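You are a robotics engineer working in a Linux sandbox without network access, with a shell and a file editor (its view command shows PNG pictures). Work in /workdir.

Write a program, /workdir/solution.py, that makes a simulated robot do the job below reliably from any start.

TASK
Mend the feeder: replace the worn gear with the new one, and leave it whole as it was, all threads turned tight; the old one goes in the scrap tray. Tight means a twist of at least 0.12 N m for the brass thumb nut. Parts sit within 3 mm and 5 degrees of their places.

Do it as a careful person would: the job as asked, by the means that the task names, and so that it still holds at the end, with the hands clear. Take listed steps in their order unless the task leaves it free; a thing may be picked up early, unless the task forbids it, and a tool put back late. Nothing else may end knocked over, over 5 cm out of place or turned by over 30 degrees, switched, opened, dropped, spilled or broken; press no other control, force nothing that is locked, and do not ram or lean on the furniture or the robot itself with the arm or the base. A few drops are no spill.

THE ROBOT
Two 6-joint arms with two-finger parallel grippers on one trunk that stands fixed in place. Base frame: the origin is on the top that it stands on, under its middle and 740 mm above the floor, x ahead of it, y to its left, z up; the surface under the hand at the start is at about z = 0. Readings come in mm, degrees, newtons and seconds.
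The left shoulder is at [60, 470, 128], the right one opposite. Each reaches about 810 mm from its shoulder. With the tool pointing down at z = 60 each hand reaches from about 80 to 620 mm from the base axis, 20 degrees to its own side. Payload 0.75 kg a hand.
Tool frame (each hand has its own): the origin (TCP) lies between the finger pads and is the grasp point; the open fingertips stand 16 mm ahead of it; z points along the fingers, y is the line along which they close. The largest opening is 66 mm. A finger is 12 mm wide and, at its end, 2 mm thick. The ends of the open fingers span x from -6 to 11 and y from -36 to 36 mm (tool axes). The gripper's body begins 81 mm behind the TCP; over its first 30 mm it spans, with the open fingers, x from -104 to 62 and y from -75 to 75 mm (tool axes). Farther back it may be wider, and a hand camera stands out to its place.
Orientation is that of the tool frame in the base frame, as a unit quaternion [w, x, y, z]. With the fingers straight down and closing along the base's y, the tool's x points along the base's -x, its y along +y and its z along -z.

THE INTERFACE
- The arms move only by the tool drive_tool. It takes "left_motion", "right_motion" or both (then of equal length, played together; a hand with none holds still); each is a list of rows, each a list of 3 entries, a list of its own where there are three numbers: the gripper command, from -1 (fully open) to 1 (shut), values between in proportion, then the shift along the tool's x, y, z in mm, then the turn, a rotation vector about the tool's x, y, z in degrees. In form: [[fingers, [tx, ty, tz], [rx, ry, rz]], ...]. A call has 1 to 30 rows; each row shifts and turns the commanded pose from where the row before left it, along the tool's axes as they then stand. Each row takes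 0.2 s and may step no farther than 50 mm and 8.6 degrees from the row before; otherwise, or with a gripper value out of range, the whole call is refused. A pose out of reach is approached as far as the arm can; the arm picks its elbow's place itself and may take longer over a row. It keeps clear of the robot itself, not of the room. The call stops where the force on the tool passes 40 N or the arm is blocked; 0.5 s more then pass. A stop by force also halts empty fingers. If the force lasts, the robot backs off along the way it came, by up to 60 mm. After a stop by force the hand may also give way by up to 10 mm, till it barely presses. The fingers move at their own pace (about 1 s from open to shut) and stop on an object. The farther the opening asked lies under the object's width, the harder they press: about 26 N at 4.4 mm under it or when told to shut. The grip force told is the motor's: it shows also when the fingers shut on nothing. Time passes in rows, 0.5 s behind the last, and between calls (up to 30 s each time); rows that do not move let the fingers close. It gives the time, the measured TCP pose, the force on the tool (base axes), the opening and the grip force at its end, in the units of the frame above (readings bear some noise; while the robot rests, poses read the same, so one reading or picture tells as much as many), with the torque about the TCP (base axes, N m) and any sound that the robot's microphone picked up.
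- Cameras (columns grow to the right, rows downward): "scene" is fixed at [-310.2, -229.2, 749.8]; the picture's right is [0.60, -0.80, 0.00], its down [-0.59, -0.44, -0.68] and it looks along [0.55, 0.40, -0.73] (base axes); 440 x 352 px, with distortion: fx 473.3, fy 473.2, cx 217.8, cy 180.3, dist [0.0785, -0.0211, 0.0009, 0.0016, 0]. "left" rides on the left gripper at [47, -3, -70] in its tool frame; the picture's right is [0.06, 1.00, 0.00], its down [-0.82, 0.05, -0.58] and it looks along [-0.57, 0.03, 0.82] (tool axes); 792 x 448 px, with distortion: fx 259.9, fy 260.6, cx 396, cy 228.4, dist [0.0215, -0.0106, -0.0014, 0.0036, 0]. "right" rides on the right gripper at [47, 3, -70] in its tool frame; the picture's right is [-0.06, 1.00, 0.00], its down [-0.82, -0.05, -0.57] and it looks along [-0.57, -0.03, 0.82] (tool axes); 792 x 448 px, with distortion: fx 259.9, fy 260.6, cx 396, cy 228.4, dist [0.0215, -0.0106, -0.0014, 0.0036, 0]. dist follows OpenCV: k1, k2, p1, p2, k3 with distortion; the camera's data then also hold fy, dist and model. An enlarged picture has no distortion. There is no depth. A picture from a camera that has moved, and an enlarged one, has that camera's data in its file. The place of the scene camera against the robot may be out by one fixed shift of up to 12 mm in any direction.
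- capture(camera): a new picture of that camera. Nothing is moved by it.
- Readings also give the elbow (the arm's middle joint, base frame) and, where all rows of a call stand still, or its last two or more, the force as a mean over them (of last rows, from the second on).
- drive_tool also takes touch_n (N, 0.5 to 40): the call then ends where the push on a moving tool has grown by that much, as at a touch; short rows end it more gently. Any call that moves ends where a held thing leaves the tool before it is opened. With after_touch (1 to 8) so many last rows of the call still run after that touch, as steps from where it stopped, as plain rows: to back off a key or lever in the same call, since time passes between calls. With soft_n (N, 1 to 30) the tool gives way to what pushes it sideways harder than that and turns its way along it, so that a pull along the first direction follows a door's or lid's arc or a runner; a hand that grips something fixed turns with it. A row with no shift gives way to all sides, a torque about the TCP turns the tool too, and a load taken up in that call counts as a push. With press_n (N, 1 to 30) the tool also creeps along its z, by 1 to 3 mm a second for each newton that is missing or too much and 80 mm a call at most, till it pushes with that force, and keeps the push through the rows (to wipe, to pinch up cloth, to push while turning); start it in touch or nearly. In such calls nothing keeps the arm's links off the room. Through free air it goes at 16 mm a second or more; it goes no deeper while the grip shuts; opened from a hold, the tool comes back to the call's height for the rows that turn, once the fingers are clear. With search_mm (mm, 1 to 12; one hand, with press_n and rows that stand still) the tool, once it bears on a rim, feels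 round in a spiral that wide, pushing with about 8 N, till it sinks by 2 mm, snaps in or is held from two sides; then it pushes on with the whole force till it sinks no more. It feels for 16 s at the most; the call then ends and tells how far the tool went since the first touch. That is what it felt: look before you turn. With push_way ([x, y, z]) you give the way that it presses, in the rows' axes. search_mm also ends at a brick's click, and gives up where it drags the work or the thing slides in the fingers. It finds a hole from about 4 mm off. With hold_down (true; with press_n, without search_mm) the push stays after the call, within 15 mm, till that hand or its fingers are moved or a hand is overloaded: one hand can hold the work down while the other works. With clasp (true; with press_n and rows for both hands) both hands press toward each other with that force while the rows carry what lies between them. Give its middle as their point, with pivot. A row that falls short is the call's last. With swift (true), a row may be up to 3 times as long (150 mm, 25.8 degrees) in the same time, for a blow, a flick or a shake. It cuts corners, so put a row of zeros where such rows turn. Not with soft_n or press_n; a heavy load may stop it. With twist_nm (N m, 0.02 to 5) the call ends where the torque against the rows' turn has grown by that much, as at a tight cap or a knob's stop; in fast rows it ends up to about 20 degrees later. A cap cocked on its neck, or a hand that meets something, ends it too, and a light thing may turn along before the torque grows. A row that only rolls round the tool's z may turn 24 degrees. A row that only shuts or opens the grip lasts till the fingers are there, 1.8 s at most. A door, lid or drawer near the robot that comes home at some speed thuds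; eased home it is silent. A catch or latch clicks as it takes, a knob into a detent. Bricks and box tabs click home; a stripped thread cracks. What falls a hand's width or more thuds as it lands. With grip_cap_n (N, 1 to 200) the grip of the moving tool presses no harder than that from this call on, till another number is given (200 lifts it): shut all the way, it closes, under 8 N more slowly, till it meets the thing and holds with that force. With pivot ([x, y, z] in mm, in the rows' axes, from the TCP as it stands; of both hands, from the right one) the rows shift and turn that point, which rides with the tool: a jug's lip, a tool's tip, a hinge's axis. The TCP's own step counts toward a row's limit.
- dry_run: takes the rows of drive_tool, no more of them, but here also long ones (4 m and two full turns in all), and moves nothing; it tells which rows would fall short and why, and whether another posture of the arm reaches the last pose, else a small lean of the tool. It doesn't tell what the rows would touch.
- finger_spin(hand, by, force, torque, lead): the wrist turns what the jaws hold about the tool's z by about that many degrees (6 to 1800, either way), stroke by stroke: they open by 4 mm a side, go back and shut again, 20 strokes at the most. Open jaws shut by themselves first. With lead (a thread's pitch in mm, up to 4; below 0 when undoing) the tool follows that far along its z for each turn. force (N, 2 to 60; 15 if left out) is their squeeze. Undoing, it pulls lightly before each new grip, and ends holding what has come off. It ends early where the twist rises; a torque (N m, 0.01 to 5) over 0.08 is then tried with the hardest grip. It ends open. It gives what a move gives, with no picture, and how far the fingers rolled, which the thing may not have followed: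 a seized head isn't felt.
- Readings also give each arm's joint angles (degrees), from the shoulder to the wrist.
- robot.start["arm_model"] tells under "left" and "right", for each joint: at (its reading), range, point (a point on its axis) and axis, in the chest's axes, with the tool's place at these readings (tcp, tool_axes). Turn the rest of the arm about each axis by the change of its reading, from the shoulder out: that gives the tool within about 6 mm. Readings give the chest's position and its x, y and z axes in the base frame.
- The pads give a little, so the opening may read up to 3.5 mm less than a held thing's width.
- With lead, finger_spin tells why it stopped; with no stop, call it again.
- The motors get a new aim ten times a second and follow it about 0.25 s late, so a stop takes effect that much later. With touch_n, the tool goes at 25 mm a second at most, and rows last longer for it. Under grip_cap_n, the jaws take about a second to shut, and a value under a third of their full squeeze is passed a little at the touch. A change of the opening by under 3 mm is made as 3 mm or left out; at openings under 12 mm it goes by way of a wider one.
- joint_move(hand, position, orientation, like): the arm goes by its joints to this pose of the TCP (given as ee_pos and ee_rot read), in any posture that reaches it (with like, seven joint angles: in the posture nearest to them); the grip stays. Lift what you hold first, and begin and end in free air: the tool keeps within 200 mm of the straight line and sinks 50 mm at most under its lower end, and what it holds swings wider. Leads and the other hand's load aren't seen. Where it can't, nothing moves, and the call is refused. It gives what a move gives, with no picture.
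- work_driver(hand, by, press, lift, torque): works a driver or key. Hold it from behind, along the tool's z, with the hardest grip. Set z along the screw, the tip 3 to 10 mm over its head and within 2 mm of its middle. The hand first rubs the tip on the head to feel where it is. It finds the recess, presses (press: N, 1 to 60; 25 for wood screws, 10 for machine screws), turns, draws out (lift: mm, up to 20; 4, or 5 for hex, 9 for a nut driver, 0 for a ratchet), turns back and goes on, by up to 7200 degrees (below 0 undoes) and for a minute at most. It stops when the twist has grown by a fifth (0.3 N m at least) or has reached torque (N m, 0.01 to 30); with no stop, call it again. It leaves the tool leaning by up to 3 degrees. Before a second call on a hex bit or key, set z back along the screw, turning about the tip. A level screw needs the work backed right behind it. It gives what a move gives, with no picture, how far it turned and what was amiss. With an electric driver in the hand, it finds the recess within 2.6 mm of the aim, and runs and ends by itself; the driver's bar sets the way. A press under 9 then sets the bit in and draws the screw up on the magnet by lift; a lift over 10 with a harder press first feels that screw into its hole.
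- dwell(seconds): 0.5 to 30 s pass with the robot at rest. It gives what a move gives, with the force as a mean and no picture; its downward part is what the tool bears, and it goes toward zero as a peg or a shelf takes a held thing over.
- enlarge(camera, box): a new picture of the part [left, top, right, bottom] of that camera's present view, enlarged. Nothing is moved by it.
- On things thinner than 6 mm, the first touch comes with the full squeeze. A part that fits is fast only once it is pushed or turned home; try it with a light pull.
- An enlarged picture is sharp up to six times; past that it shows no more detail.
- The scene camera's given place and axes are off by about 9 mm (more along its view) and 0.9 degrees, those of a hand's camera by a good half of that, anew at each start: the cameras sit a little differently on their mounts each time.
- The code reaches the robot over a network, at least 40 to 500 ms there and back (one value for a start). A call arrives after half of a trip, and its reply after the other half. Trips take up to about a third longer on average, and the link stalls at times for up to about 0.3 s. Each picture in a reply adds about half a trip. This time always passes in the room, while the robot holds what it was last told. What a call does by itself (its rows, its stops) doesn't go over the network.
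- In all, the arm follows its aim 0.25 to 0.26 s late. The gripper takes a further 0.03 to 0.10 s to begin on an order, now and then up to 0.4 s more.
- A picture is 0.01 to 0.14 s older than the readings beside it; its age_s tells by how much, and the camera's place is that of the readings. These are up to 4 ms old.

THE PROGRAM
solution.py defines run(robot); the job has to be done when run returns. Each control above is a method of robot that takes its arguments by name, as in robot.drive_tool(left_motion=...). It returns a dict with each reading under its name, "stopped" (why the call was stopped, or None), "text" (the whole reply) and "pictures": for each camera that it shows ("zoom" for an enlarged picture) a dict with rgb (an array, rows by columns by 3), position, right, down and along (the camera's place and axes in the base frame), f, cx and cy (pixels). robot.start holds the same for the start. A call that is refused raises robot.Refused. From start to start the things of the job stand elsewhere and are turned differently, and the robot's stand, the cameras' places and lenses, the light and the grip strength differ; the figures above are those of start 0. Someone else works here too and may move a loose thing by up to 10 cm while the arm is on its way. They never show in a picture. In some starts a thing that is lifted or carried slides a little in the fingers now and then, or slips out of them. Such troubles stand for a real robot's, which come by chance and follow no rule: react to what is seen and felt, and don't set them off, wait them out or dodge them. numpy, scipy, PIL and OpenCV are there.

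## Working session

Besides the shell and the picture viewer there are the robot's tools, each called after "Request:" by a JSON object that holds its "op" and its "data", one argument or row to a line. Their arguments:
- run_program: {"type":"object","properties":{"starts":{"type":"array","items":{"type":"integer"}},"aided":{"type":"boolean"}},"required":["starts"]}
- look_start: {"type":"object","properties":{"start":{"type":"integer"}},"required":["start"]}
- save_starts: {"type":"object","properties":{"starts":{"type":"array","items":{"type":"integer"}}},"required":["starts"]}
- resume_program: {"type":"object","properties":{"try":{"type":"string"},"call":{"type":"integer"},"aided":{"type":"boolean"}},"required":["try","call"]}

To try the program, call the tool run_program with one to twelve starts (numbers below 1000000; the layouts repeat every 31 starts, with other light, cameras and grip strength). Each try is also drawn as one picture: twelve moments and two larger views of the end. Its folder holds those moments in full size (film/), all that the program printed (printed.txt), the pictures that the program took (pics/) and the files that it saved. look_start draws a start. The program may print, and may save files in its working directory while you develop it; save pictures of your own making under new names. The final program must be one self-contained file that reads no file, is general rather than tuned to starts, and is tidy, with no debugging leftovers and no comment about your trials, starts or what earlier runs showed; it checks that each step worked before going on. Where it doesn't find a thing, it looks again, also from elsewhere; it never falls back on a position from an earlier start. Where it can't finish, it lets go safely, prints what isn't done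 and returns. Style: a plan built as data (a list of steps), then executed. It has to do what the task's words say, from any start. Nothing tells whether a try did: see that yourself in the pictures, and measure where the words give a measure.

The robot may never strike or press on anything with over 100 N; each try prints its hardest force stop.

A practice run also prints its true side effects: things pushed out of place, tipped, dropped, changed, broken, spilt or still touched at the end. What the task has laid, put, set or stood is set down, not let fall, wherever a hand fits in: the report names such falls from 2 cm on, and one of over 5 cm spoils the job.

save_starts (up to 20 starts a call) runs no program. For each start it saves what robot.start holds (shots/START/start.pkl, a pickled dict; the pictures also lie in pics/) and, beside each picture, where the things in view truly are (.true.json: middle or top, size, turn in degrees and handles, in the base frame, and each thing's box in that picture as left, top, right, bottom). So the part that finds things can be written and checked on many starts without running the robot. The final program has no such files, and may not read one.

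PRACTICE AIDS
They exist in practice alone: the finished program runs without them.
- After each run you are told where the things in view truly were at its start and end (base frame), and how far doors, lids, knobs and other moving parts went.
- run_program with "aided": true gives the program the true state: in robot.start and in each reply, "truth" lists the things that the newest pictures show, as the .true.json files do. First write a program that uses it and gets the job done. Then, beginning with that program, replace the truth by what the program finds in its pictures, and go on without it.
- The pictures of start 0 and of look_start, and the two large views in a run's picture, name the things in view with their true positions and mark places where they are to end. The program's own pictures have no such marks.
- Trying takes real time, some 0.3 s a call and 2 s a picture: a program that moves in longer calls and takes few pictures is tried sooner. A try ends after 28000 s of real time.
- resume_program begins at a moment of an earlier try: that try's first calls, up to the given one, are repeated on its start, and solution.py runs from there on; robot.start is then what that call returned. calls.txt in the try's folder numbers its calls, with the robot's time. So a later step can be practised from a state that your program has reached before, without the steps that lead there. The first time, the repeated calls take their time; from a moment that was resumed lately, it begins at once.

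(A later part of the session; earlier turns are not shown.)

View /workdir/tmp/m.png

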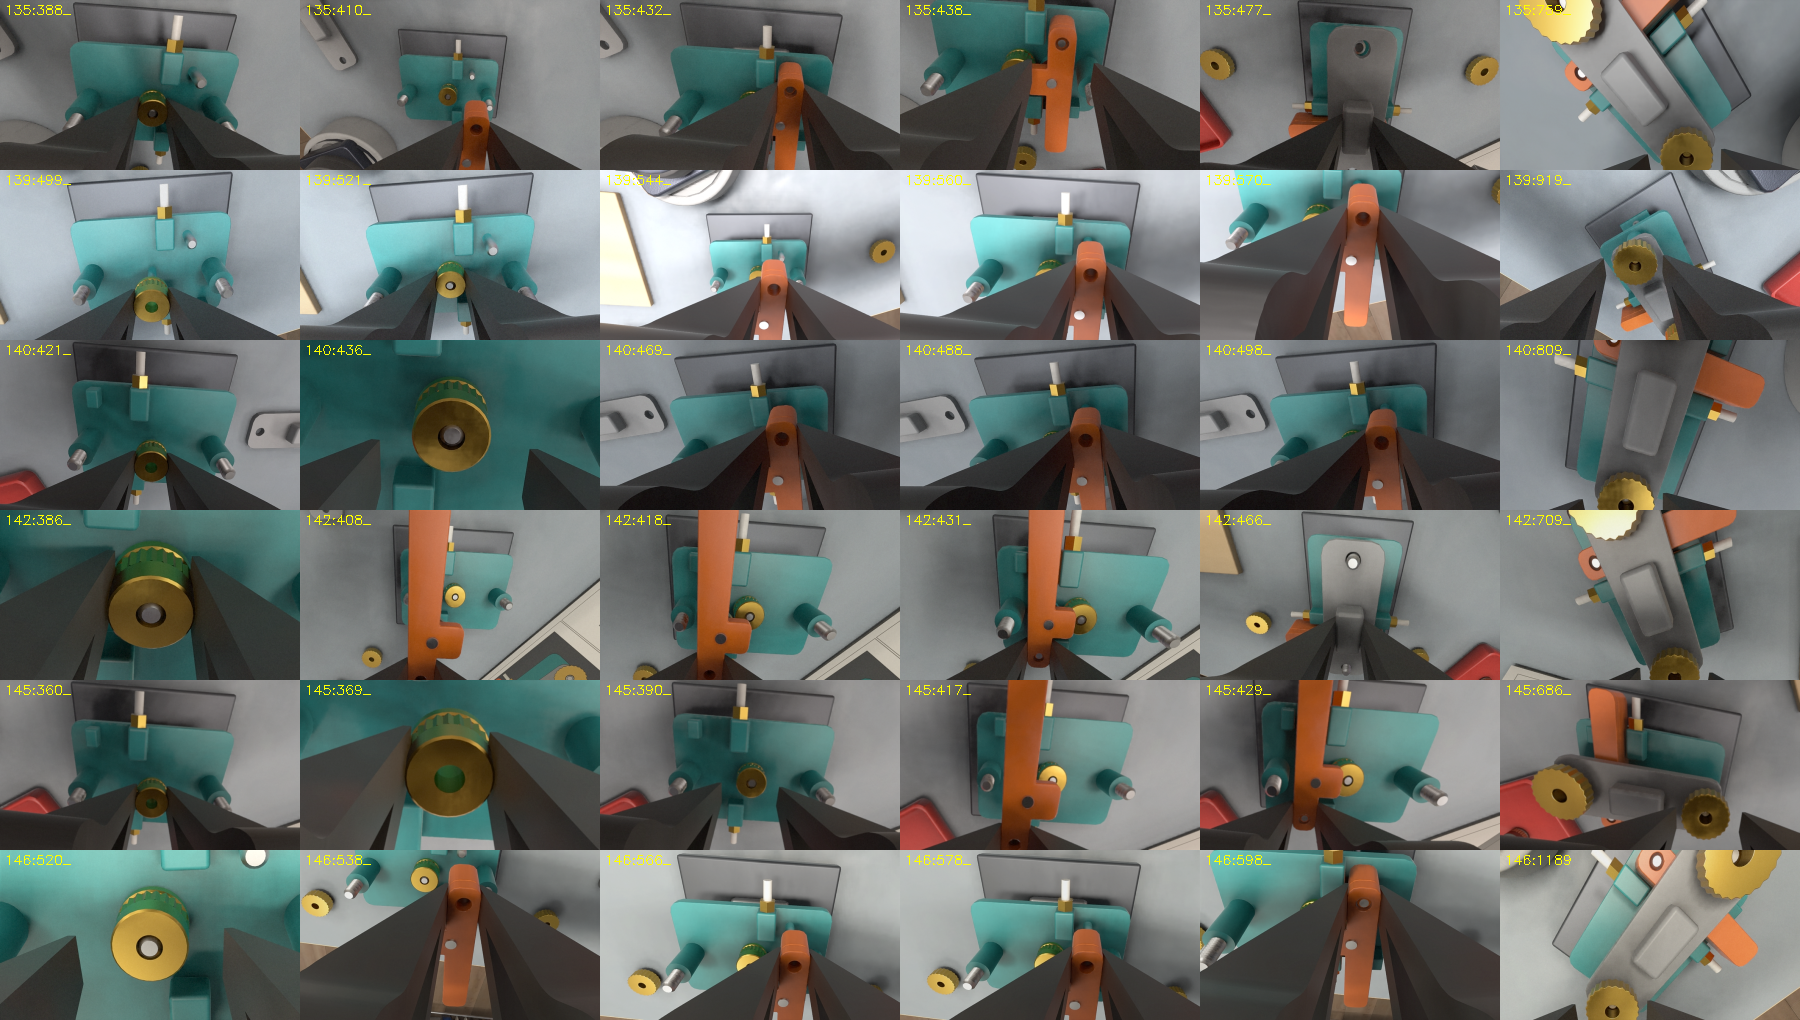

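View /workdir/tmp/m2.png

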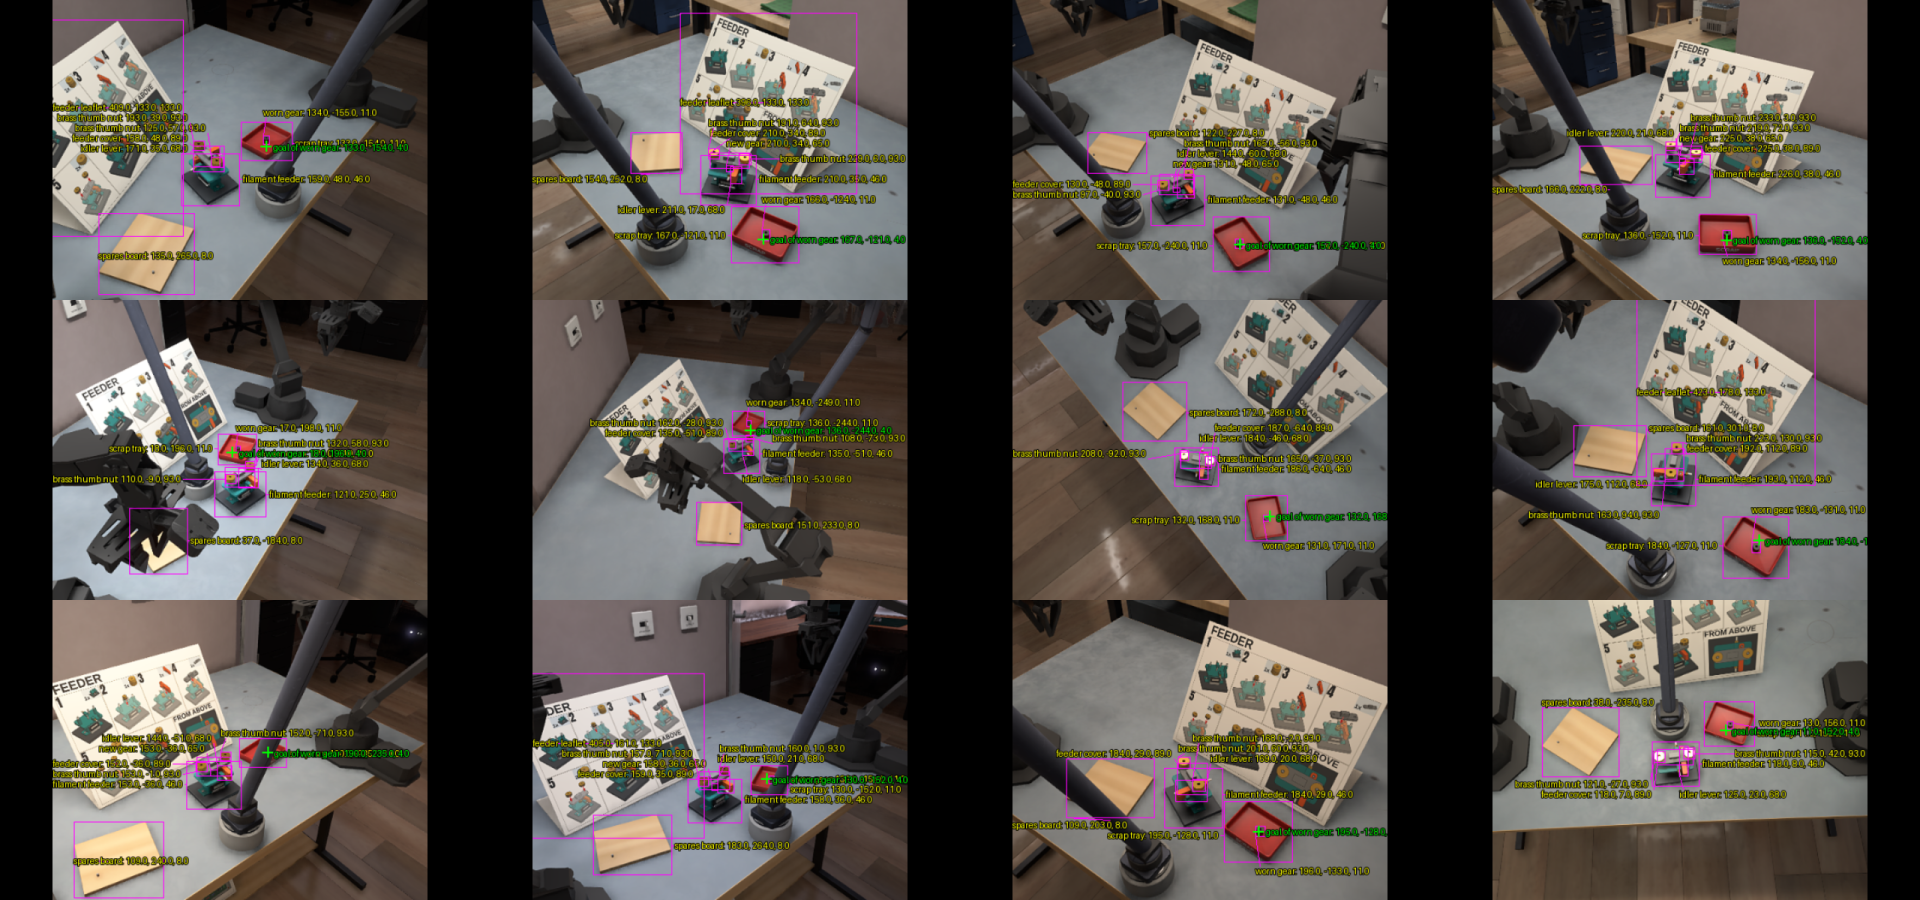

